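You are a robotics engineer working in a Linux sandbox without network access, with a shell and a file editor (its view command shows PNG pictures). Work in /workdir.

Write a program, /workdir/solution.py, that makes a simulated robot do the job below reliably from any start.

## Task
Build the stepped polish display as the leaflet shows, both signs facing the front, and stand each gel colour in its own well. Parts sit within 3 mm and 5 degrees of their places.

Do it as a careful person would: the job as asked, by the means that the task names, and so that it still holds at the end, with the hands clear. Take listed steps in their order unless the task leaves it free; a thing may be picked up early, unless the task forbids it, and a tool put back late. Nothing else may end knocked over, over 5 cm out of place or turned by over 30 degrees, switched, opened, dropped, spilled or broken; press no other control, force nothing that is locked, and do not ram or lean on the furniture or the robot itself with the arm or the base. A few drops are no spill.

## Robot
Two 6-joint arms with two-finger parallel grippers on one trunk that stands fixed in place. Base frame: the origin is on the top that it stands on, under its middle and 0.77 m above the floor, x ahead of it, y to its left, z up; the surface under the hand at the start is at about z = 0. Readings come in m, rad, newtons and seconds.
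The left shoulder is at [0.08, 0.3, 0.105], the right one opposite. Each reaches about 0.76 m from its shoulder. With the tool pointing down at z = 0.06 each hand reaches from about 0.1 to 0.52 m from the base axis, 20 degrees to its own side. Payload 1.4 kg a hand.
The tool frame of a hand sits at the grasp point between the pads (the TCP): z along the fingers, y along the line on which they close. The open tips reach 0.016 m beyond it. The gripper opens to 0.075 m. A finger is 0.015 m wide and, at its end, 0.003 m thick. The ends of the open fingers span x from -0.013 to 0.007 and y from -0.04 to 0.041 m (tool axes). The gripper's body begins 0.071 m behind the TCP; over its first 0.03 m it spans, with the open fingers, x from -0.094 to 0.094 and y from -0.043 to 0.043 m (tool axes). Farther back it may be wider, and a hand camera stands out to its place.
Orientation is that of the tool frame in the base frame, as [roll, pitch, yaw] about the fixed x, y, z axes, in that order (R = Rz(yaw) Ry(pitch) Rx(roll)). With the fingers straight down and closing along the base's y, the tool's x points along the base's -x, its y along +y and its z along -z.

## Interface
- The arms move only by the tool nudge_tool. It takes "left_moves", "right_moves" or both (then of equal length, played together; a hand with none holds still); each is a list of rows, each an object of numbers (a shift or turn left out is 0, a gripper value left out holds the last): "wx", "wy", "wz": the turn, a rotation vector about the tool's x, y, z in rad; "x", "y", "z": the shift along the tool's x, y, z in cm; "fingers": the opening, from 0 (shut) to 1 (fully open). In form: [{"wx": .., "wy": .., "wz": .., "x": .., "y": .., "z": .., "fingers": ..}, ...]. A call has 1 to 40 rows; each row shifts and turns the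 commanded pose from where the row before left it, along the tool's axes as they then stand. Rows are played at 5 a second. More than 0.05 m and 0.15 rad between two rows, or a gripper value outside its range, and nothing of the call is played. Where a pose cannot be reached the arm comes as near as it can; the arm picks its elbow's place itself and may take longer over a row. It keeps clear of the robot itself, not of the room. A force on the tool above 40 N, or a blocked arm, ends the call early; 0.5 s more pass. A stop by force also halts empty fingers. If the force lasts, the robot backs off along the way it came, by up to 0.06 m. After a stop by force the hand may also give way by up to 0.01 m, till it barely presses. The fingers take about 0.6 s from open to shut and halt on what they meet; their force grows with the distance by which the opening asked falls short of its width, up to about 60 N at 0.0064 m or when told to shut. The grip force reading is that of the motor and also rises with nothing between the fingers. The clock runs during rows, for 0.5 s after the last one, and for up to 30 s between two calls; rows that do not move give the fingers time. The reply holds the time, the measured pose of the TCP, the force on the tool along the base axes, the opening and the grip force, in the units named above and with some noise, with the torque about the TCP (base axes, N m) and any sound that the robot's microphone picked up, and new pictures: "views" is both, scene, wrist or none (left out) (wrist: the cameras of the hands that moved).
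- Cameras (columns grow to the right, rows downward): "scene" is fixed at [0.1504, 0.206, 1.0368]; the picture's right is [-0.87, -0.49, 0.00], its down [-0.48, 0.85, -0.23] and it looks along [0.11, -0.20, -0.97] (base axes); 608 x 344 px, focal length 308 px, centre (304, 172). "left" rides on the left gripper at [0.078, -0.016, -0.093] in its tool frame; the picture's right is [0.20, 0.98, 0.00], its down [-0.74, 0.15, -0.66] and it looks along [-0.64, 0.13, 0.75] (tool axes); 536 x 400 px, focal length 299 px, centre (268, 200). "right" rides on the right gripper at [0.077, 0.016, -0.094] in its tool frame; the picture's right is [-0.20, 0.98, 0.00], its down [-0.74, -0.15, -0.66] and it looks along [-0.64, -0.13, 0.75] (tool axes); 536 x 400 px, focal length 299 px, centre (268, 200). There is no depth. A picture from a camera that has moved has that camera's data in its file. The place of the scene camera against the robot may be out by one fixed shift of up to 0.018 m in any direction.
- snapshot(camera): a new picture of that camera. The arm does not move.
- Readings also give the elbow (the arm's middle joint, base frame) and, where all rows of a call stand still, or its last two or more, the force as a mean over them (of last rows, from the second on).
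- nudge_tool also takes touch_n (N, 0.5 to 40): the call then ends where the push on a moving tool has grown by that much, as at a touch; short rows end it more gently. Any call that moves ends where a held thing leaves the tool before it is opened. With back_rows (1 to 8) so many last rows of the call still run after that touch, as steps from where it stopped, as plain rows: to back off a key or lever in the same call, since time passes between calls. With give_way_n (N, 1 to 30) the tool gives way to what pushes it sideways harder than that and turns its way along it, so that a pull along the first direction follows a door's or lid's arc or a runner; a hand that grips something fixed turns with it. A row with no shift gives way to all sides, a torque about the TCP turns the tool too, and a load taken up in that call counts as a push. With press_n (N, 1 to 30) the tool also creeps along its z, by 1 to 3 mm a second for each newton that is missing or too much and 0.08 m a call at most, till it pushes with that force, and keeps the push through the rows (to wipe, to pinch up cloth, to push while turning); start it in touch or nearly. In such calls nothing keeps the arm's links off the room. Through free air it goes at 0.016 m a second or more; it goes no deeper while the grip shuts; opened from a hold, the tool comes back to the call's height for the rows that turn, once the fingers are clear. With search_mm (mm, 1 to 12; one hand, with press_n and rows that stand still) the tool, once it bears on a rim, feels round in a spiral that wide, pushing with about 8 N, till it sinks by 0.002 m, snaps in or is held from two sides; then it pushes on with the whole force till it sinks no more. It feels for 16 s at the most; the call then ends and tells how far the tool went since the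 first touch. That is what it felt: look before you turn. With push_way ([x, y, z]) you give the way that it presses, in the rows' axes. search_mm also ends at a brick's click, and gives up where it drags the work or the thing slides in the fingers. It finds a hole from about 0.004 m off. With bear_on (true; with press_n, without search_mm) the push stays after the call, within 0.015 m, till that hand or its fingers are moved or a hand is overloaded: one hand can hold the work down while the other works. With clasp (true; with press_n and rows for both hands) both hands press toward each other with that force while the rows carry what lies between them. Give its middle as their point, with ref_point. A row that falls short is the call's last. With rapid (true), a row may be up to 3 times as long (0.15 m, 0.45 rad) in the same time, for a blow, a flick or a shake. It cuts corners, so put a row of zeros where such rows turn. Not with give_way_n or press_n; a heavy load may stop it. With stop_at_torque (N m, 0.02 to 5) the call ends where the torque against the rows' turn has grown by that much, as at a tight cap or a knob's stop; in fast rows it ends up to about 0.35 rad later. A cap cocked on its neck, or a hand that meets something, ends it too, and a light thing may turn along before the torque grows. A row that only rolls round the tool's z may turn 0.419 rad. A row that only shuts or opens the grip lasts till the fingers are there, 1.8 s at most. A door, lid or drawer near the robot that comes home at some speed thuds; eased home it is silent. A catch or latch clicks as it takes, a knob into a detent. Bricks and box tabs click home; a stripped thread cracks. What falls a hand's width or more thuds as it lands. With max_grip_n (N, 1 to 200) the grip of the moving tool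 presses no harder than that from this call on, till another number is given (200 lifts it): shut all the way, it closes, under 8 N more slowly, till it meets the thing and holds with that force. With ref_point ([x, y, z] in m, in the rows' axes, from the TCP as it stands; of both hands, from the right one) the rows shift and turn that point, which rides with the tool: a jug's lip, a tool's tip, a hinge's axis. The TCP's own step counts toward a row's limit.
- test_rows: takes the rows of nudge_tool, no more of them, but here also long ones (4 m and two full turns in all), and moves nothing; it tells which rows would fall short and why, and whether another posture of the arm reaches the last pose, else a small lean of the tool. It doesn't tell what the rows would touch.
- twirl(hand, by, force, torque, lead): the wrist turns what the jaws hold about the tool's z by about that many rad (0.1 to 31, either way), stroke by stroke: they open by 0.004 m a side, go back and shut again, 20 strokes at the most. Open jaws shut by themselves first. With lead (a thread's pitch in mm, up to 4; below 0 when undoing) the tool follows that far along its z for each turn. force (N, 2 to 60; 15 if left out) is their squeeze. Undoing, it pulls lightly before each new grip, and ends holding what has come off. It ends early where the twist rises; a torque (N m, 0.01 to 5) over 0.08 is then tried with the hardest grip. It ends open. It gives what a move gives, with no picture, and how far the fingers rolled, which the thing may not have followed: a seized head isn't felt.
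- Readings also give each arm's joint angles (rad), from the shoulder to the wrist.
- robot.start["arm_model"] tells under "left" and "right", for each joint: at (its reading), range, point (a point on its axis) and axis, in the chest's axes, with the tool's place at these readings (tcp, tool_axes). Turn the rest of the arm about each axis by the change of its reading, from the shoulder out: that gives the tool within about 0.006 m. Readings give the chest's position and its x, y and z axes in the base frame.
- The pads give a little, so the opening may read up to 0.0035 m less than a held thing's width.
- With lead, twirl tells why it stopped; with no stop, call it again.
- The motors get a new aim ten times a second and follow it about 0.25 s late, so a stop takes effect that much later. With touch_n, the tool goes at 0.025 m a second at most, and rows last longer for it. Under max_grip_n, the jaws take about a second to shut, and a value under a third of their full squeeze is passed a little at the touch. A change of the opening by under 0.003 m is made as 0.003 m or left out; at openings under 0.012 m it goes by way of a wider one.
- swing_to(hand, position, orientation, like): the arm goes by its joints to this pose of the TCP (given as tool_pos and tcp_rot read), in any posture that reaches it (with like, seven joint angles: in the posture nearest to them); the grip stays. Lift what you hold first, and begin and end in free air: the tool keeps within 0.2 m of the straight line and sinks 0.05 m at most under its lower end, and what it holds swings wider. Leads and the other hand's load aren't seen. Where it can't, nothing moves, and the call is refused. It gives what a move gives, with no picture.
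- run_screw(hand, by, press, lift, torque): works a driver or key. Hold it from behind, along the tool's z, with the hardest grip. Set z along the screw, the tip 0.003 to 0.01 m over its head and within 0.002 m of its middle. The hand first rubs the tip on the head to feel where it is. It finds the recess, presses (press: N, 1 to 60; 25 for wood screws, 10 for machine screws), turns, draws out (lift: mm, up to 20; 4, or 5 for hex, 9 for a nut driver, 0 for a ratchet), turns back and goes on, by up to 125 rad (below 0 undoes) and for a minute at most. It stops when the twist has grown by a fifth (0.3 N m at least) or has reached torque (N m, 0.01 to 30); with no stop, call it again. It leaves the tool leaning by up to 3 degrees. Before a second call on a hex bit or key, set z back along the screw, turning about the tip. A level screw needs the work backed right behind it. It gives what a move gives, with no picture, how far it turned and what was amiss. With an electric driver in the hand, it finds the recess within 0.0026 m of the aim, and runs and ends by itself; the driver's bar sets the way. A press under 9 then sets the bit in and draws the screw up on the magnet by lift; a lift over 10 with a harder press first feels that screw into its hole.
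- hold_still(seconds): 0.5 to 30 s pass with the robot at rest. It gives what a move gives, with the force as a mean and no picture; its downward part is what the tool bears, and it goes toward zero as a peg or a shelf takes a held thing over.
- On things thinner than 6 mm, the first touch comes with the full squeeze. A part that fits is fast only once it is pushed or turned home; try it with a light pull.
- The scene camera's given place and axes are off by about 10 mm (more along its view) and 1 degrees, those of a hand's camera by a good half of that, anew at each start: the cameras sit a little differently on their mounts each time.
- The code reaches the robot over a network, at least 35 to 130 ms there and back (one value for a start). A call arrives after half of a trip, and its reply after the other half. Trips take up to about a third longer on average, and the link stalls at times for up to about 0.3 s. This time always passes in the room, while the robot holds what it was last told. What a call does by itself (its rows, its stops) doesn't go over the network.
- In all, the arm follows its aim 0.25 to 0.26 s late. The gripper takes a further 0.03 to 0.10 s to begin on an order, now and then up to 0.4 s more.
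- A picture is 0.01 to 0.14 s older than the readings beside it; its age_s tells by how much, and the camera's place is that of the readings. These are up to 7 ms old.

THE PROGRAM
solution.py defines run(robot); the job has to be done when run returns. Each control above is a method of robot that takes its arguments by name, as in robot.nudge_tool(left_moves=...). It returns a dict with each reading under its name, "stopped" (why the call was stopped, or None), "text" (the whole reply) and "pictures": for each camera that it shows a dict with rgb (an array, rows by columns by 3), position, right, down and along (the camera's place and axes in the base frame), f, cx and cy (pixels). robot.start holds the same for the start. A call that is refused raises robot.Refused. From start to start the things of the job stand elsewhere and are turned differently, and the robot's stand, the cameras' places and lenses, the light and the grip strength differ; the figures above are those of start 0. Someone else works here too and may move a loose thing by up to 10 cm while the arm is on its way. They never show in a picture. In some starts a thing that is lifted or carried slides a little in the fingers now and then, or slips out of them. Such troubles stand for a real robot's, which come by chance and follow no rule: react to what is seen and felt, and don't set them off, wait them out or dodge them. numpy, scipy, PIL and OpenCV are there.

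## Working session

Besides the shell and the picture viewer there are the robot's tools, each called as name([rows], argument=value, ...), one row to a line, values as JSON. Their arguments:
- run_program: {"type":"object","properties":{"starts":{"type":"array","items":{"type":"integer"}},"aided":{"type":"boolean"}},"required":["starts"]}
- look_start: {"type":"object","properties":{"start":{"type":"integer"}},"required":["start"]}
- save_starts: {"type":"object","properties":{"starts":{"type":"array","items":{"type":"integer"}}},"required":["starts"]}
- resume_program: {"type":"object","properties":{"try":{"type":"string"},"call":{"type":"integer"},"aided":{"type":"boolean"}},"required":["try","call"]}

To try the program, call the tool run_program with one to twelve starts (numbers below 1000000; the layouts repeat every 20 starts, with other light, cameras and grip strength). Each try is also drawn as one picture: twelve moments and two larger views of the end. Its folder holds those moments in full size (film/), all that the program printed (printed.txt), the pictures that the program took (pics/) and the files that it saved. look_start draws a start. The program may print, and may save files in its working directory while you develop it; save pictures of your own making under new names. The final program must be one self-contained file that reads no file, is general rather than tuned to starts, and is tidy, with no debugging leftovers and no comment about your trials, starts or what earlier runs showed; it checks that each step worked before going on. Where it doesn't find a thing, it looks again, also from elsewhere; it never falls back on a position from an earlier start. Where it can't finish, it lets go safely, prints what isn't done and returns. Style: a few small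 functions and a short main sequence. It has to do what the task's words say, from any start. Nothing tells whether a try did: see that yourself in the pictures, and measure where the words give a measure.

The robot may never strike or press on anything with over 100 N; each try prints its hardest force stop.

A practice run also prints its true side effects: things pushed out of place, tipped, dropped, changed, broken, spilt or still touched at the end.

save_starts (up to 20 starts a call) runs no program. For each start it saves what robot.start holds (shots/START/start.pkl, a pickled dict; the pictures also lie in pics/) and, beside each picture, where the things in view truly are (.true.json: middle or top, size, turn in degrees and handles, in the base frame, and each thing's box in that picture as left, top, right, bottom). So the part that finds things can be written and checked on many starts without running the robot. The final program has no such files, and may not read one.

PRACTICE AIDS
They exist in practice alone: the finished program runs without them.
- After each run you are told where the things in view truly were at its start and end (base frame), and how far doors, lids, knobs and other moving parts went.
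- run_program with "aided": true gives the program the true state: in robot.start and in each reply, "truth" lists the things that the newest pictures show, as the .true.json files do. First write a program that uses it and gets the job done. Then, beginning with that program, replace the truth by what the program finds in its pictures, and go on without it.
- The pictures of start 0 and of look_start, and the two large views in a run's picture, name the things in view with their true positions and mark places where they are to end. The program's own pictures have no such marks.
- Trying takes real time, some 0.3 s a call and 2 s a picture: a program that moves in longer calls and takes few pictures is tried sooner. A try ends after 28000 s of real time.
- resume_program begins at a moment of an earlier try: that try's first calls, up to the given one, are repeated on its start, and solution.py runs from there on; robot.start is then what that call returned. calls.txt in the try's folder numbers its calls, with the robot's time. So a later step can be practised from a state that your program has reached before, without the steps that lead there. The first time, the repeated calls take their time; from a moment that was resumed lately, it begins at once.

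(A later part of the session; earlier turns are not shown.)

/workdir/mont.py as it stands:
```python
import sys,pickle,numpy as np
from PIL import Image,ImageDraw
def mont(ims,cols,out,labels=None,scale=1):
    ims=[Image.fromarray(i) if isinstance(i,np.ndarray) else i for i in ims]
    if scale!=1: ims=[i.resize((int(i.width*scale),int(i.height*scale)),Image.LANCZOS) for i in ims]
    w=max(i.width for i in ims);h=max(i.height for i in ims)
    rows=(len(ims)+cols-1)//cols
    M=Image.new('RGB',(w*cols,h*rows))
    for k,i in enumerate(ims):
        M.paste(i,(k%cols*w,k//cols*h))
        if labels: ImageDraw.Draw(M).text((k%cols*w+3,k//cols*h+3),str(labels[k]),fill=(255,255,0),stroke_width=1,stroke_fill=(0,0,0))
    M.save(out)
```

```bash
cd /workdir; cat runs/014_start12/log.txt | cut -c1-200 | sed 's/  */ /g'
```

```text
 TEXT left left joints allow a turn about the tool's z of: [2.094, -2.618]
 TEXT right right joints allow a turn about the tool's z of: [2.618, -2.094]
 TEXT left left joints allow a turn about the tool's z of: [2.269, -2.094]
 TEXT left left joints allow a turn about the tool's z of: [2.443, -2.094]
 TEXT left left joints allow a turn about the tool's z of: [2.967, -1.222]
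 TEXT left left joints allow a turn about the tool's z of: [1.92, -2.443]
 TEXT left left joints allow a turn about the tool's z of: [0.873, -3.316]
 TEXT left left joints allow a turn about the tool's z of: [0.524, -3.665]
 TEXT left left joints allow a turn about the tool's z of: [2.094, -2.618]
 TEXT right right joints allow a turn about the tool's z of: [2.094, -2.269]
 TEXT right right joints allow a turn about the tool's z of: [2.094, -2.443]
 TEXT right right joints allow a turn about the tool's z of: [1.222, -2.967]
 TEXT right right joints allow a turn about the tool's z of: [2.443, -1.92]
 TEXT right right joints allow a turn about the tool's z of: [3.316, -0.873]
 TEXT right right joints allow a turn about the tool's z of: [3.665, -0.524]
 TEXT right right joints allow a turn about the tool's z of: [2.618, -2.094]
 12 (249.4 30.8 0.0 y91.2 t0.0) (-122.0, 184.0)
 chose left (292.0 141.0 65.0 y-178.8 t180.0) (210.0 -79.2 25.0 y-0.0 t180.0) 0.13 9.0
 TEXT left left joints allow a turn about the tool's z of: [2.793, -1.571]
#1 reach (248.3 30.8 0.0 y91.1 t0.0) 1.0 197
 TEXT left left joints allow a turn about the tool's z of: [2.793, -1.571]
#2 reach (248.9 30.1 0.0 y91.1 t0.0) 1.0 171
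 TEXT left left joints allow a turn about the tool's z of: [2.793, -1.571]
 TEXT left left joints allow a turn about the tool's z of: [2.793, -1.571]
 TEXT left left joints allow a turn about the tool's z of: [2.793, -1.571]
 TEXT left left joints allow a turn about the tool's z of: [2.793, -1.571]
 take 21.3 [ 0.36 0.35 -1.15 -0.32 0.21 0.1 ]
 TEXT left left joints allow a turn about the tool's z of: [2.793, -1.571]
 TEXT left left joints allow a turn about the tool's z of: [2.793, -1.571]
 carry [ 4.99 -2.2 -6.98 -0.56 -1.59 0.02]
 TEXT left left joints allow a turn about the tool's z of: [2.618, -1.571]
 carry [ 1.78 -2.59 -2.64 -1.3 -0.86 -0.06]
 TEXT left left joints allow a turn about the tool's z of: [2.443, -1.745]
 TEXT left left joints allow a turn about the tool's z of: [2.094, -2.094]
 carry [-1.76 -3.47 -0.99 -0.85 0.53 -0.29]
 TEXT left left joints allow a turn about the tool's z of: [1.92, -2.269]
 TEXT left left joints allow a turn about the tool's z of: [1.745, -2.443]
 carry [-0.35 -2.02 -0.82 -0.92 0.29 -0.21]
 TEXT left left joints allow a turn about the tool's z of: [1.396, -2.618]
 TEXT left left joints allow a turn about the tool's z of: [1.222, -2.793]
 carry [ 0.3 -2.95 -1.43 -0.91 0.48 -0.26]
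 TEXT left left joints allow a turn about the tool's z of: [1.047, -0.349]
 TEXT left left joints allow a turn about the tool's z of: [0.873, -0.349]
 carry [-1.08 -2.76 -2.13 -0.89 0.65 -0.06]
 TEXT left left joints allow a turn about the tool's z of: [0.698, -0.698]
 TEXT left left joints allow a turn about the tool's z of: [0.524, -3.665]
 carry [-1.03 -2.02 -0.87 -0.73 0.46 -0.27]
 TEXT left left joints allow a turn about the tool's z of: [0.349, -3.84]
 TEXT left left joints allow a turn about the tool's z of: [0.175, -4.014]
 carry [-2.91 -2.11 -1.84 -0.86 0.5 -0.1 ]
 TEXT left left joints allow a turn about the tool's z of: [0.175, -4.014]
 carry [-0.39 -2.04 -0.54 -0.57 -0.22 -0.07]
 TEXT left left joints allow a turn about the tool's z of: [0.175, -4.014]
 TEXT left left joints allow a turn about the tool's z of: [0.175, -4.014]
 TEXT left left joints allow a turn about the tool's z of: [0.175, -4.014]
 TEXT left left joints allow a turn about the tool's z of: [2.094, -2.618]
 TEXT left left joints allow a turn about the tool's z of: [2.094, -2.618]
 base (252.2 33.5 0.0 y-90.2 t0.0)
 chose right (292.0 -379.6 102.0 y-177.0 t150.0) (249.5 128.5 54.0 y179.8 t150.0) 0.33 10.97
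 TEXT right right joints allow a turn about the tool's z of: [2.618, -1.745]
#3 reach (302.9 -381.1 4.0 y-87.5 t0.2) 0.92 304
 TEXT right right joints allow a turn about the tool's z of: [2.618, -1.745]
#4 reach (304.4 -381.2 4.0 y-87.4 t0.4) 0.89 303
 TEXT right right joints allow a turn about the tool's z of: [2.618, -1.745]
 TEXT right right joints allow a turn about the tool's z of: [2.618, -1.745]
 TEXT right right joints allow a turn about the tool's z of: [2.618, -1.745]
 TEXT right right joints allow a turn about the tool's z of: [2.618, -1.745]
 take 5.4 [-0.41 -0.58 -0.23 -0.14 -0.19 -0.23]
 TEXT right right joints allow a turn about the tool's z of: [2.618, -1.745]
 TEXT right right joints allow a turn about the tool's z of: [2.618, -1.745]
#5 held 0.88 150 [ 0.17 0.03 -1.08 -0.11 0.22 0.06] [-0.5 -0.1 -1.2]
 go right (250.2 128.5 77.1 y179.9 t149.8) ((60, 0), (30, 0)) 14.0 13.5
 TEXT right right joints allow a turn about the tool's z of: [0.698, -0.524]
```

```bash
cd /workdir && ls && wc -l src/*.py dbg.py ex6.py dev.py && cat src/a_geom.py src/b_shapes.py
```

```text
cal10.pkl
dbg.py
dev.py
ex1.py
ex2.py
ex3.py
ex4.py
ex5.py
ex6.py
ex7.py
exlib.py
fit0.py
kin.py
m1.py
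m2.py
m3.py
m4.py
meas.py
mont.py
pics
runs
shots
sight.pkl
solution.py
src
start0
t1.py
t10.py
t11.py
t2.py
t3.py
t4.py
t5.py
t6.py
t7.py
t7b.py
t8.py
t9.py
v
xs.pkl
   89 src/a_geom.py
  140 src/b_shapes.py
  230 src/c_vision.py
  205 src/d_arm.py
   59 src/e_calib.py
  179 src/ee_hand.py
  101 src/f_base.py
   24 dbg.py
   40 ex6.py
   31 dev.py
 1098 total
"""Builds the stepped polish display and fills it with the twelve gel colours.

Lengths are in mm and poses are 4 x 4 matrices. Every part is known by its edges,
which are fitted to the pictures of the hand cameras: one hand works while the
other watches, and each part is lined up with its place before it is lowered.
"""
import itertools

import cv2
import numpy as np
from numpy.linalg import inv, norm
from scipy.optimize import least_squares, linear_sum_assignment
from scipy.spatial import ConvexHull
from scipy.spatial.transform import Rotation

DEG = np.pi / 180


class Failed(Exception):
    """A step did not work out."""


# ---------------------------------------------------------------- geometry

def rot(vector):
    return cv2.Rodrigues(np.asarray(vector, float))[0]


def pose(position, rotation=np.eye(3)):
    T = np.eye(4)
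    T[:3, :3], T[:3, 3] = rotation, position
    return T


def at(x=0, y=0, z=0, yaw=0):
    return pose([x, y, z], rot([0, 0, yaw * DEG]))


def up(height):
    return pose([0, 0, height])


def tool(x, y, z, yaw=0, lean=0):
    """A hand whose camera faces along yaw, its fingers leaning that way from straight down."""
    return at(x, y, z, yaw) @ pose([0, 0, 0], rot([0, -lean * DEG, 0]) @ np.diag([-1., 1, -1]))


def apply(T, points):
    return np.asarray(points) @ T[:3, :3].T + T[:3, 3]


def moved(T, twist):
    return T @ pose(twist[:3], rot(twist[3:]))


def offset(A, B):
    """The twist that moves A to B, in A's axes."""
    D = inv(A) @ B
    return np.r_[D[:3, 3], Rotation.from_matrix(D[:3, :3]).as_rotvec()]


def heading(T):
    return np.arctan2(T[1, 0], T[0, 0]) / DEG


def tilt(T):
    return np.arccos(np.clip(T[2, 2], -1, 1)) / DEG


def wrap(angle):
    return (angle + 180) % 360 - 180


def level(T):
    return at(*T[:3, 3], heading(T))


def grid(*axes):
    return np.stack(np.meshgrid(*axes, indexing="ij"), -1).reshape(-1, len(axes)).astype(float)


def span(reach, step):
    return np.arange(-(reach // step), reach // step + 1) * step


def spread(shift, turn):
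    """Standard deviations of a pose, from mm and degrees."""
    return np.r_[np.broadcast_to(shift, 3), np.broadcast_to(turn, 3) * DEG]


# ---------------------------------------------------------------- the parts' shapes

def loop(corners, hole=False):
    """Edges (start, end, dark) round the corners; a hole, anticlockwise, is dark inside."""
    return [(a, b, hole) for a, b in zip(corners, np.roll(corners, -1, 0))]


def rectangle(x, y, width, depth, z):
    return np.array([(x + i * width / 2, y + j * depth / 2, z)
                     for i, j in ((-1, -1), (1, -1), (1, 1), (-1, 1))])


def circle(x, radius, z, count=32):
    angles = np.arange(count) * 2 * np.pi / count
    return np.c_[x + radius * np.cos(angles), radius * np.sin(angles), np.full(count, z)]


def prism(a, b):
    return loop(a) + loop(b) + [(p, q, False) for p, q in zip(a, b)]


def sample(edges, step):
    """Rows of point, direction and dark flag along the edges."""
    rows = [np.zeros((0, 7))]
    for a, b, dark in edges:
        a, b = np.array(a, float), np.array(b, float)
        length = norm(b - a)
        count = max(1, round(length / step))
        points = a + np.outer((np.arange(count) + .5) / count, b - a)
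        rows.append(np.c_[points, np.tile(np.r_[(b - a) / length, dark], (count, 1))])
    return np.vstack(rows)


class Shape:
    """Edges to look for, convex solids that hide and collide, and spots of a known colour."""

    def __init__(self, edges, solids, step=3., spots=(), colour=None):
        self.edges, self.spots, self.colour = sample(edges, step), np.array(spots), colour
        self.corners = np.vstack(solids)
        struts = [(a, b, False) for solid in solids if len(solid) < 12 for a, b in itertools.combinations(solid, 2)]
        cloud = np.vstack([self.corners, sample(struts, 7)[:, :3]])
        self.cloud = cloud[np.unique(cloud // 5, axis=0, return_index=True)[1].tolist() + list(range(len(self.corners)))]
        self.solids = [np.unique(ConvexHull(s).equations.round(5), axis=0) for s in solids]

    def outline(self, eye):
        return self.edges

    def hides(self, points, eye, margin):
        hidden = np.zeros(len(points), bool)
        for planes in self.solids:
            here = points @ planes[:, :3].T + planes[:, 3] - margin
            there = planes[:, :3] @ eye + planes[:, 3] - margin
            cut = here / np.where(here == there, 1e-9, here - there)
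            enter = np.where(here > 0, np.where(there > 0, 2, cut), 0).max(1)
            leave = np.where((here <= 0) & (there > 0), cut, 1).min(1)
            hidden |= enter < leave
        return hidden

    def distance(self, points, far=20):
        points = points[((points > self.corners.min(0) - far) & (points < self.corners.max(0) + far)).all(1)]
        return min((points @ p[:, :3].T + p[:, 3]).max(1).min(initial=far) for p in self.solids)


class Turned(Shape):
    """A shape of round sections, each a list of (radius, height); its outline depends on the eye."""

    def __init__(self, sections, rims):
        self.sections = sections
        super().__init__([edge for rim in rims for edge in loop(circle(0, *rim))],
                         [np.vstack([circle(0, *ring, 24) for ring in section]) for section in sections])

    def outline(self, eye):
        flanks = []
        for section, side in itertools.product(self.sections, (-1, 1)):
            angle = np.arctan2(eye[1], eye[0]) + side * np.arccos(min(section[0][0] / norm(eye[:2]), 1))
            flanks.append([(r * np.cos(angle), r * np.sin(angle), z) for r, z in section[:2]] + [False])
        return np.vstack([self.edges, sample(flanks, 1.5)])


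def is_brown(r, g, b):
    return (r > 1.08 * g) & (r > 1.12 * b) & (g < 135)


def is_pink(r, g, b):
    return (r > 1.06 * g) & (b > .93 * g) & (r > 110)


def is_white(r, g, b):
    return (r < 1.3 * b) & (g > 90)


def is_dark(r, g, b):
    return g < 55


def board(width, depth, height, holes, spots, colour):
    foot, top = rectangle(0, 0, width, depth, 0), rectangle(0, 0, width, depth, height)
    rims = [edge for hole in holes for edge in loop(hole, True)]
    return Shape(prism(foot, top) + rims, [np.vstack([foot, top])], 3, spots, colour)


def side_panel():
    profile, blocks = [(-80, 0)], [(58, 80, 0, 145), (58, 66.5, 0, 165), (71.5, 80, 0, 165)]
    for y, z in STEPS:
        profile += [(y - 23, z), (y - 8, z), (y - 8, z + 16), (y + 8, z + 16), (y + 8, z), (y + 23, z)]
        blocks += [(y - 23, 80, 0, z), (y - 8, y + 8, 0, z + 16)]
    profile += [(58, 165), (66.5, 165), (66.5, 145), (71.5, 145), (71.5, 165), (80, 165), (80, 0)]
    faces = [np.array([(x, y, z) for y, z in profile]) for x in (-3, 3)]
    spots = [(0, y, z + h) for y, z in STEPS for h in (-4, 8)] + [(0, 69, z) for z in (30, 70, 110)]
    return Shape(prism(*faces), [grid((-3, 3), b[:2], b[2:]) for b in blocks], 2.5, spots, is_white)


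def finger(side):
    tip, back, heel = (5.5, -.4, 16), (-6, -.4, 16), (-48, 2, -30)
    flank = [(5.5, 2.9, 16), (5.7, 7.45, -10.5), (5.8, 23.7, -50)]
    edges = [(tip, back), (back, heel), (tip, (5.8, 3.3, -55)), flank[:2], flank[1:]]
    waist = [flank[1], (5.7, 1, -10.5), (-30, 1, -10.5), (-30, 6, -10.5)]
    solids = [[tip, back, flank[0], (-6, 2.9, 16)] + waist,
              waist + [flank[2], (5.8, 3, -50), heel, (-48, 14, -30), (-48, 3, -50), (-48, 24, -50)],
              [heel, (-48, 14, -30), *grid([-94], (3, 26), (-46, -62)), *grid([9], (3, 26), (-50, -62))]]
    mirror = np.array([1, side, 1])
    return Shape([(a * mirror, b * mirror, False) for a, b in edges], [s * mirror for s in solids], 1.5)


STEPS = ((-57, 20), (-11, 45), (35, 70))  # middle and height of a side panel's steps
WELLS = (-63, -21, 21, 63)
BASE = board(240, 200, 16, [rectangle(-95, 8, 7, 161, 16), rectangle(95, 8, 7, 161, 16),
                            rectangle(0, -87, 81, 5, 16)],
             grid((-110, -60, 0, 60, 110), (-70, 0, 90), [16]), is_brown)
SHELF = board(220, 42, 16, [rectangle(x, 0, 7, 17, 16) for x in (-95, 95)]
              + [circle(x, 15.05, 16) for x in WELLS],
              grid((-104, -84, -42, 0, 42, 84, 104), (-14, 14), [16]), is_pink)
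HEADER = board(220, 4, 50, [], grid((-95, -75, 75, 95), [0], (20, 42)), is_dark)
PRICE = board(80, 4, 36, [], grid((-36, 36), [0], (14, 22, 32)), is_dark)
PANEL = side_panel()
BOTTLE = Turned([[(14, 0), (14, 31), (12.5, 36), (9.5, 39)], [(9.3, 42), (8.2, 72)]], [(14, 0), (8.2, 72)])
FINGERS = finger(-1), finger(1)
WRIST = Shape([], [grid((-94, 10), (-44, 44), (-84, -55)), grid((-94, -14), (-30, 30), (-195, -84))])
CAMERA = Shape([], [grid((-13, 13), (-13, 13), (-26, 0))])
```

```bash
cd /workdir && cat src/c_vision.py src/d_arm.py
```

```text
# ---------------------------------------------------------------- seeing

class Body:
    """A pose on a parent (or in the room), how unsure it is, and a shape if it has one."""

    def __init__(self, local, doubt=np.zeros(6), shape=None, parent=None):
        self.local, self.doubt, self.shape, self.parent = local, doubt, shape, parent
        self.support = self.seen = 0

    @property
    def pose(self):
        return self.parent.pose @ self.local if self.parent else self.local

    def chain(self):
        return [self] + (self.parent.chain() if self.parent else [])

    def attach(self, parent, doubt):
        self.local = inv(parent.pose) @ self.pose if parent else self.pose
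        self.parent, self.doubt = parent, doubt


class Shot:
    """A picture, the camera that took it and the bodies that may block the view."""

    def __init__(self, picture, camera, blockers):
        self.rgb, self.camera, self.blockers = picture["rgb"], camera, blockers
        self.focal, self.centre = picture["f"], np.array([picture["cx"], picture["cy"]]) - .5
        self.size = np.array(self.rgb.shape[1::-1])
        self.image = cv2.GaussianBlur(self.rgb.astype(np.float32), (0, 0), .7)
        self.maps = {}

    def project(self, points):
        local = apply(inv(self.camera.pose), points)
        return local[..., :2] / np.maximum(local[..., 2:], 1) * self.focal + self.centre

    def in_view(self, points, own=None):
        pixels, eye = self.project(points), self.camera.pose[:3, 3]
        free = ((pixels > 4) & (pixels < self.size - 5)).all(1)
        for body in {*self.blockers, own} - {None}:
            back = inv(body.pose)
            margin = -.15 if body is own else 1.2
            free[free] = ~body.shape.hides(apply(back, points[free]), apply(back, eye), margin)
        return free

    def edges(self, thing):
        rows = thing.shape.outline(apply(inv(thing.pose), self.camera.pose[:3, 3]))
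        return rows[self.in_view(apply(thing.pose, rows[:, :3]), thing)]

    def trace(self, T, rows):
        """Where edge samples fall in the picture, and their normals there."""
        pixels = self.project(apply(T, rows[:, :3]))
        along = self.project(apply(T, rows[:, :3] + .1 * rows[:, 3:6])) - pixels
        return pixels, along[:, ::-1] * [-1, 1] / (norm(along, axis=1, keepdims=True) + 1e-9)

    def match(self, T, rows, window):
        """The likeliest real edge across each sample: pixel, normal, weight and bright side."""
        pixels, normals = self.trace(T, rows)
        steps = span(window + 1.5, .5)
        profile = 0
        for aside in (-1.2, 0, 1.2):
            line = pixels + aside * normals[:, ::-1] * [-1, 1]
            spots = (line[:, None] + steps[:, None] * normals[:, None]).astype(np.float32)
            profile += cv2.remap(self.image, spots, None, cv2.INTER_CUBIC, None, cv2.BORDER_REPLICATE) / 3
        change, steps = profile[:, 2:] - profile[:, :-2], steps[2:-2]
        slope, rise = norm(change, axis=2), np.sign(change.sum(2))[:, 1:-1]
        before, peak, after = slope[:, :-2], slope[:, 1:-1], slope[:, 2:]
        strength = peak / np.sqrt(profile[:, 2:-2].mean(2).clip(0) / 100 + .15)
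        strength *= (peak > before) & (peak >= after) & (rise * rows[:, 6:] >= 0)
        best = np.arange(len(rows)), (np.sqrt(strength) * np.exp(-(steps / window) ** 2)).argmax(1)
        shift = steps[best[1]] + (.25 * (before - after) / np.minimum(before - 2 * peak + after, -1e-6))[best]
        weight = np.clip((strength[best] - 3) / 10, 0, 1)
        return pixels + np.where(weight > 0, shift, 0)[:, None] * normals, normals, weight, rise[best]

    def edge_maps(self, slack):
        """For eight directions, how much of an edge there is within slack pixels."""
        if slack not in self.maps:
            dx, dy = (cv2.Sobel(np.sqrt(self.image + 10), -1, i, 1 - i) / 8 for i in (1, 0))
            maps = []
            for angle in np.arange(8) * np.pi / 8:
                across = norm(dx * np.cos(angle) + dy * np.sin(angle), axis=2)
                along = norm(dy * np.cos(angle) - dx * np.sin(angle), axis=2)
                edge = np.clip((across - 1.5 * along) / .5, 0, 1).astype(np.float32)
                edge = cv2.dilate(edge, np.ones((2 * slack - 1,) * 2))
                maps.append(cv2.GaussianBlur(edge, (0, 0), .5 * slack + .3))
            self.maps[slack] = np.array(maps)
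        return self.maps[slack]

    def index(self, points):
        pixels = np.rint(self.project(points)).astype(int).clip(0, self.size - 1)
        return pixels[..., 1], pixels[..., 0]

    def score(self, thing, shifts, slack):
        """The edge evidence for the thing at each of these shifts in the room."""
        rows = self.edges(thing)
        rows = rows[::len(rows) // 150 + 1]
        normals = self.trace(thing.pose, rows)[1]
        way = np.rint(np.arctan2(normals[:, 1], normals[:, 0]) * 8 / np.pi).astype(int) % 8
        v, u = self.index(apply(thing.pose, rows[:, :3]) + shifts[:, None])
        return self.edge_maps(slack)[way, v, u].sum(1)


def snap(shots, body, things, shifts, slack=1):
    """Shift the body, along its own axes, to where the things' edges agree best with the pictures."""
    total = -1e-3 * norm(shifts, axis=1)
    for shot, thing in itertools.product(shots, things):
        sense = (body in thing.chain()) - (body in shot.camera.chain())
        if sense:
            total += shot.score(thing, sense * shifts @ body.pose[:3, :3].T, slack)
    body.local = body.local @ pose(shifts[total.argmax()])


def edge_equations(shot, thing, rows, found, bodies):
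    """The edge samples' misses in pixels, and their derivatives by each body's twist."""
    points, camera = apply(thing.pose, rows[:, :3]), shot.camera.pose
    local, (pixels, normals) = apply(inv(camera), points), found[:2]
    pull = np.c_[normals, -(normals * local[:, :2]).sum(1) / local[:, 2]] * shot.focal / local[:, 2:]
    pull = pull @ camera[:3, :3].T
    columns = []
    for body in bodies:
        sense = (body in thing.chain()) - (body in shot.camera.chain())
        T = body.pose
        columns.append(sense * body.doubt * np.c_[pull @ T[:3, :3], np.cross(points - T[:3, 3], pull) @ T[:3, :3]])
    return ((pixels - shot.project(points)) * normals).sum(1), np.hstack(columns)


def unsure(shots, things):
    chains = [body for end in things + [shot.camera for shot in shots] for body in end.chain()]
    return [body for body in dict.fromkeys(chains) if body.doubt.any()]


def restore(saved):
    for body, local in saved.items():
        body.local = local


def fit(shots, things, windows=(4, 3, 2, 2)):
    """Move all unsure bodies until the things' edges lie on those in the pictures."""
    bodies = unsure(shots, things)
    starts, count = [body.local for body in bodies], 6 * len(bodies)
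    state = np.zeros(count + len(shots))  # the twists, then how far each picture's bright sides swell
    pairs = [(k, shot, thing, shot.edges(thing)) for k, shot in enumerate(shots) for thing in things]
    pairs = [pair for pair in pairs if len(pair[3])]
    hits = {thing: [] for thing in things}
    for window in windows:
        matches = [shot.match(thing.pose, rows, window) for _, shot, thing, rows in pairs]
        for _ in range(3):
            normal, gradient = np.eye(len(state)), -state
            hits = {thing: [] for thing in things}
            for (k, shot, thing, rows), found in zip(pairs, matches):
                miss, jacobian = edge_equations(shot, thing, rows, found, bodies)
                swell = np.outer(-.15 * found[3], np.arange(len(shots)) == k)
                jacobian, miss = np.c_[jacobian, swell], miss - swell @ state[count:]
                weight = 2.5 / window * found[2] / (1 + (5 * miss / window) ** 2)
                normal = normal + jacobian.T * weight @ jacobian
                gradient = gradient + jacobian.T * weight @ miss
                hits[thing] += list((found[2] > .1) & (abs(miss) < .8))
            state = state + np.linalg.solve(normal, gradient)
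            for k, (body, start) in enumerate(zip(bodies, starts)):
                body.local = moved(start, state[6 * k:6 * k + 6] * body.doubt)
    for thing, hit in hits.items():
        thing.seen, thing.support = len(hit), sum(hit) / max(len(hit), 20)


def candidates(shot, shape, places, yaws, slack, count):
    """The likeliest upright poses of a shape among these places and turns."""
    maps, scores = shot.edge_maps(slack), []
    rays = grid(np.arange(0, shot.size[1], 4), np.arange(0, shot.size[0], 4))[:, ::-1]
    rays = np.c_[(rays - shot.centre) / shot.focal, np.ones(len(rays))]
    free = shot.in_view(apply(shot.camera.pose, 170 * rays)).reshape(-1, len(range(0, shot.size[0], 4)))
    coloured = shape.colour(*shot.image.transpose(2, 0, 1)) if shape.colour else None
    for yaw in yaws:
        score, kept = np.zeros(len(places)), np.arange(len(places))
        if shape.colour:
            v, u = shot.index(apply(at(yaw=yaw), shape.spots) + places[:, None])
            shown = free[v // 4, u // 4]
            share = (coloured[v, u] & shown).sum(1) / np.maximum(shown.sum(1), .4 * len(shape.spots))
            kept = kept[share > .55]
        if len(kept):
            T = at(*np.median(places[kept], axis=0), yaw)
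            eye = apply(inv(T), shot.camera.pose[:3, 3])
            rows = shape.outline(eye)
            rows = rows[~shape.hides(rows[:, :3], eye, -.15)]
            rows = rows[::len(rows) // 120 + 1]
            points = apply(at(yaw=yaw), rows[:, :3]) + places[kept, None]
            along = shot.project(points + rows[:, 3:6] @ T[:3, :3].T) - shot.project(points)
            way = np.rint(np.arctan2(along[..., 0], -along[..., 1]) * 8 / np.pi).astype(int) % 8
            v, u = shot.index(points)
            shown = free[v // 4, u // 4]
            score[kept] = (maps[way, v, u] * shown).sum(1) / (.7 * shown.sum(1) + .3 * len(rows))
        scores.append(score)
    scores, found = np.array(scores), []
    while len(found) < count and scores.max() > .15:
        i, j = np.unravel_index(scores.argmax(), scores.shape)
        found.append(at(*places[j], yaws[i]))
        scores[np.ix_(abs(wrap(yaws - yaws[i])) < 12, norm(places - places[j], axis=1) < 12)] = 0
    return found



def hone(shots, thing, reach, tries=3, good=.92):
    """Fit one thing that may be off by reach, from several beginnings; gives the share of edges found."""
    bodies, dice = unsure(shots, [thing]), np.random.default_rng(0)
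    mover = next(body for body in thing.chain() if body.doubt.any())
    start = {body: body.local for body in bodies}
    best = -1, 0, start
    shifts = grid(*[span(d, max(1, reach / 8)) for d in np.minimum(reach, 3 * mover.doubt[:3])])
    for attempt in range(tries + 1):
        restore(start)
        mover.local = moved(mover.local, dice.normal(size=6) * mover.doubt * [0, 0, 0, .6, .6, .6] * (attempt > 1))
        if attempt:
            snap(shots, mover, [thing], shifts, 2 + (reach > 12))
        fit(shots, [thing], (4, 3, 2, 2) if attempt < 2 else (10, 6, 4, 3, 2, 2))
        if thing.support > best[0] + .02:
            best = thing.support, thing.seen, {body: body.local for body in bodies}
        if best[0] > good:
            break
    thing.support, thing.seen = best[:2]
    restore(best[2])
    return thing.support


def search(shot, shape, places, yaws, doubt, slack=3, count=6):
    """Bodies of this shape that the picture shows among these places, the best first."""
    found = [Body(T, doubt, shape) for T in candidates(shot, shape, places, yaws, slack, count)]
    start = {body: body.local for body in shot.camera.chain()}
    for thing in found:
        fit([shot], [thing], (3 * slack, 2 * slack, slack, 3, 2))
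        restore(start)
    return sorted(found, key=lambda thing: -thing.support * thing.seen ** .1)

# ---------------------------------------------------------------- moving

def tool_reading(reply, name):
    rotation = Rotation.from_euler("xyz", reply[name + "_tcp_rot"]).as_matrix()
    return pose(1000 * np.array(reply[name + "_tool_pos"]), rotation)


def frame(position, axes):
    return pose(1000 * np.array(position), Rotation.from_matrix(np.transpose(axes)).as_matrix())


def camera_reading(picture):
    return frame(picture["position"], [picture["right"], picture["down"], picture["along"]])


class Arm(Body):
    """An arm; as a body it is the true pose of its tool, as far as that is known."""

    def __init__(self, robot, name):
        super().__init__(np.eye(4))
        self.robot, self.name, self.side = robot, name, 1 if name == "left" else -1
        start, joints = robot.start, [0, 1, 3, 4, 5, 6]
        model, chest = start["arm_model"][name], np.array([0, 0, .105])
        self.rest, self.limits = np.array(model["at"])[joints], np.array(model["range"])[joints]
        self.pivots, self.axes = 1000 * (np.array(model["point"])[joints] + chest), np.array(model["axis"])[joints]
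        self.rest_pose = frame(model["tcp"] + chest, model["tool_axes"])
        self.command = tool_reading(start, name)
        self.lens = start["pictures"][name]
        self.mount = inv(self.command) @ camera_reading(self.lens)
        self.camera = Body(self.mount, parent=self)
        self.fingers = [Body(np.eye(4), shape=shape, parent=self) for shape in FINGERS]
        self.gripper = self.fingers + [Body(np.eye(4), shape=WRIST, parent=self),
                                       Body(np.eye(4), shape=CAMERA, parent=self.camera)]
        self.home = self.solve(tool(340, 300 * self.side, 70))[0]
        self.angles, self.lead, self.expected, self.load = self.rest, np.zeros(6), self.local, None
        self.adopt(np.zeros(18))
        self.read(start)

    def adopt(self, errors):
        """Take on errors of the joints, the stand and the flange, given in their usual spreads."""
        self.errors, self.bias = errors, errors[:6] * [.8, .4, .5, 2.2, 1.7, 2.8] * DEG
        self.flange = moved(np.eye(4), errors[6:12] * spread((.6, .6, 1.5), (.25, .15, .1)))
        tip = rot((errors[12:15] * [.35, .4, .05] - [0, .45, 0]) * DEG)
        drift = self.forward(self.home)[0][:3, 3] - tip @ self.forward(self.home + self.bias)[0][:3, 3]
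        self.stand = pose(drift + errors[15:] * [1.6, 1.4, 1], tip)

    def truly(self, angles):
        return self.stand @ self.forward(angles + self.bias)[0] @ self.flange

    def motors(self, T):
        """The motor angles that bring the tool truly to T, and how far they keep from their limits."""
        angles, solved = self.solve(inv(self.stand) @ T @ inv(self.flange))
        angles = angles - self.bias
        return angles, (np.c_[angles, -angles] - self.limits * [1, -1]).min() if solved else -1

    def forward(self, angles):
        T, pivots, axes = np.eye(4), [], []
        for pivot, axis, angle in zip(self.pivots, self.axes, angles - self.rest):
            pivots.append(apply(T, pivot))
            axes.append(T[:3, :3] @ axis)
            turn = rot(axis * angle)
            T = T @ pose(pivot - turn @ pivot, turn)
        T = T @ self.rest_pose
        return T, np.c_[np.cross(axes, T[:3, 3] - pivots) / 200, axes].T, pivots

    def bearing(self, T):
        x, y = T[:2, 3] - self.pivots[0, :2]
        return np.arctan2(y, x) / DEG

    def solve(self, T, angles=None):
        """The joint angles for a tool pose, and whether there are any."""
        if angles is None:
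            angles = self.rest + [self.bearing(T) * DEG * self.axes[0, 2], 0, 0, 0, 0, 0]
            roll = heading(inv(self.forward(angles)[0]) @ T) * DEG
            angles[5] += roll * self.axes[5] @ self.rest_pose[:3, 2]
        for _ in range(40):
            now, jacobian, _ = self.forward(angles)
            miss = (offset(now, T).reshape(2, 3) @ now[:3, :3].T / [[200], [1]]).ravel()
            if abs(miss).max() < 1e-5:
                return angles, True
            step = np.linalg.solve(jacobian.T @ jacobian + 1e-4 * np.eye(6), jacobian.T @ miss)
            angles = angles + step * min(1, .4 / abs(step).max())
        return angles, False

    def locate(self, reading):
        """Take a new reading, keeping the correction that the last pictures gave."""
        correction = self.local @ inv(self.expected)
        self.reading, self.angles = reading, self.solve(reading, self.angles)[0]
        self.expected = self.truly(self.angles)
        self.local = correction @ self.expected

    def read(self, reply):
        self.locate(tool_reading(reply, self.name))
        self.width = 1000 * reply[self.name + "_width"]
        self.force = np.array(reply[self.name + "_contact_force"])
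        for body, side in zip(self.fingers, (-1, 1)):
            body.local = at(y=side * self.width / 2)

    def aim(self, T):
        """The command that should bring the tool truly to T."""
        return self.forward(self.motors(self.expected @ inv(self.local) @ T)[0] + self.lead)[0]

    def learn(self, gain=.6):
        """Lead the joints by more of what they trail their command."""
        lag = self.solve(self.command, self.angles)[0] - self.angles
        self.lead = np.clip(self.lead + gain * (lag - self.lead), -.09, .09)

    def rows(self, commands):
        twists = [offset(a, b) for a, b in zip([self.command] + commands, commands)]
        return [dict(zip(("x", "y", "z", "wx", "wy", "wz"), map(float, t / [10, 10, 10, 1, 1, 1]))) for t in twists]

    def play(self, commands, opening=None, **options):
        for first in range(0, len(commands), 40):
            rows = self.rows(commands[first:first + 40])
            if opening is not None:
                rows[0]["fingers"] = min(opening / 75, 1)
            reply = self.robot.nudge_tool(**{self.name + "_moves": rows}, **options)
            self.read(reply)
            self.command = commands[first:first + 40][-1]
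            extra = [l for l in reply['text'].split('\n') if not l.startswith(('t:', 'left_', 'right_', 'chest')) and l.strip()]
            if extra: LOG('TEXT', self.name, ' '.join(extra)[:300])
            if reply["stopped"]:
                self.command = self.reading
                raise Failed(f"the {self.name} arm was stopped: {reply['stopped']}")

    def line(self, start, end, pace):
        """Evenly spaced commands along a straight line, pace mm apart at most."""
        twist = offset(start, end)
        count = int(max(norm(twist[:3]) / pace, norm(twist[3:]) / min(.12, pace / 150))) + 1
        return [moved(start, twist * k / count) for k in range(1, count + 1)]

    def arc(self, *stops):
        """Tool poses that turn all joints evenly from one set of angles to the next, easing in and out."""
        path = []
        for a, b in zip(stops, stops[1:]):
            for count in itertools.count(max(2, int(abs(b - a).max() / .2))):
                shares = np.linspace(0, 1, count + 1)
                angles = a + np.outer(shares - .1 * np.sin(2 * np.pi * shares), b - a)
                poses = [self.forward(q)[0] for q in angles]
                twists = np.array([offset(p, q) for p, q in zip(poses, poses[1:])])
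                if norm(twists[:, :3], axis=1).max() < 40 and norm(twists[:, 3:], axis=1).max() < .145:
                    break
            path += poses[1:]
        return path

    def way(self, goals):
        return self.arc(self.solve(self.command, self.angles)[0], *[self.motors(goal)[0] for goal in goals])

    def can_reach(self, goals):
        """Whether the robot itself finds these poses in reach, one after the other."""
        commands = self.way(goals[:1])[2::3] + [self.forward(self.motors(goal)[0])[0] for goal in goals]
        text = self.robot.test_rows(**{self.name + "_moves": self.rows(commands)})["text"]
        if "every row is in reach" not in text.lower(): LOG('TEST', text[:300])
        return "every row is in reach" in text.lower()

    def cloud(self, opening):
        """Points all over the hand, in the tool's axes."""
        return np.vstack([FINGERS[0].cloud - [0, opening / 2, 0], FINGERS[1].cloud + [0, opening / 2, 0],
                          WRIST.cloud, apply(self.camera.local, CAMERA.cloud)])

    def bones(self, T):
        """Points along the forearm, wrist and hand at this tool pose."""
        pivots = self.forward(self.motors(T)[0])[2]
        wrist = apply(T, [-44, 0, -165])
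        motor = wrist + 70 * (wrist - self.pivots[0]) * [1, 1, 0] / norm((wrist - self.pivots[0])[:2])
        return np.vstack([np.linspace(pivots[2], pivots[3], 6), wrist, motor,
                          apply(T, [(-5, 0, -15), (-55, 0, -70), (55, 0, -100)])])

    def travel(self, *goals, opening=None):
        """Swing through free air by way of these poses."""
        self.local, self.lead, path = self.expected, np.zeros(6), self.way(goals)
        self.play(path + path[-1:], opening)

    def slide(self, goal, pace=10, opening=None):
        self.play(self.line(self.command, self.aim(goal), pace), opening)

    def settle(self, goal, tolerance=.5, tries=4, pace=6):
        """Work against the joints' friction until the tool is at the goal."""
        for _ in range(tries):
            miss = offset(goal, self.local).reshape(2, 3) @ goal[:3, :3].T * [[1, 1, .4], [80, 80, 80]]
            if norm(miss) < tolerance:
                break
            self.slide(goal, pace)
            self.learn()

    def grip(self, opening, force=200):
        self.play([self.command] * 3, opening, max_grip_n=force)

    def recall(self, picture, blockers=()):
        """Take the pose that the arm had for this picture."""
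        self.locate(camera_reading(picture) @ inv(self.mount))
        return Shot(picture, self.camera, self.gripper[:3] + list(blockers))

    def picture(self):
        """A picture taken at rest."""
        for _ in range(3):
            picture, before = self.robot.snapshot(camera=self.name)["pictures"][self.name], self.reading
            self.locate(camera_reading(picture) @ inv(self.mount))
            if norm(offset(before, self.reading)[:3]) < .4:
                break
        return picture

    def shot(self, blockers=()):
        return self.recall(self.picture(), blockers)
```

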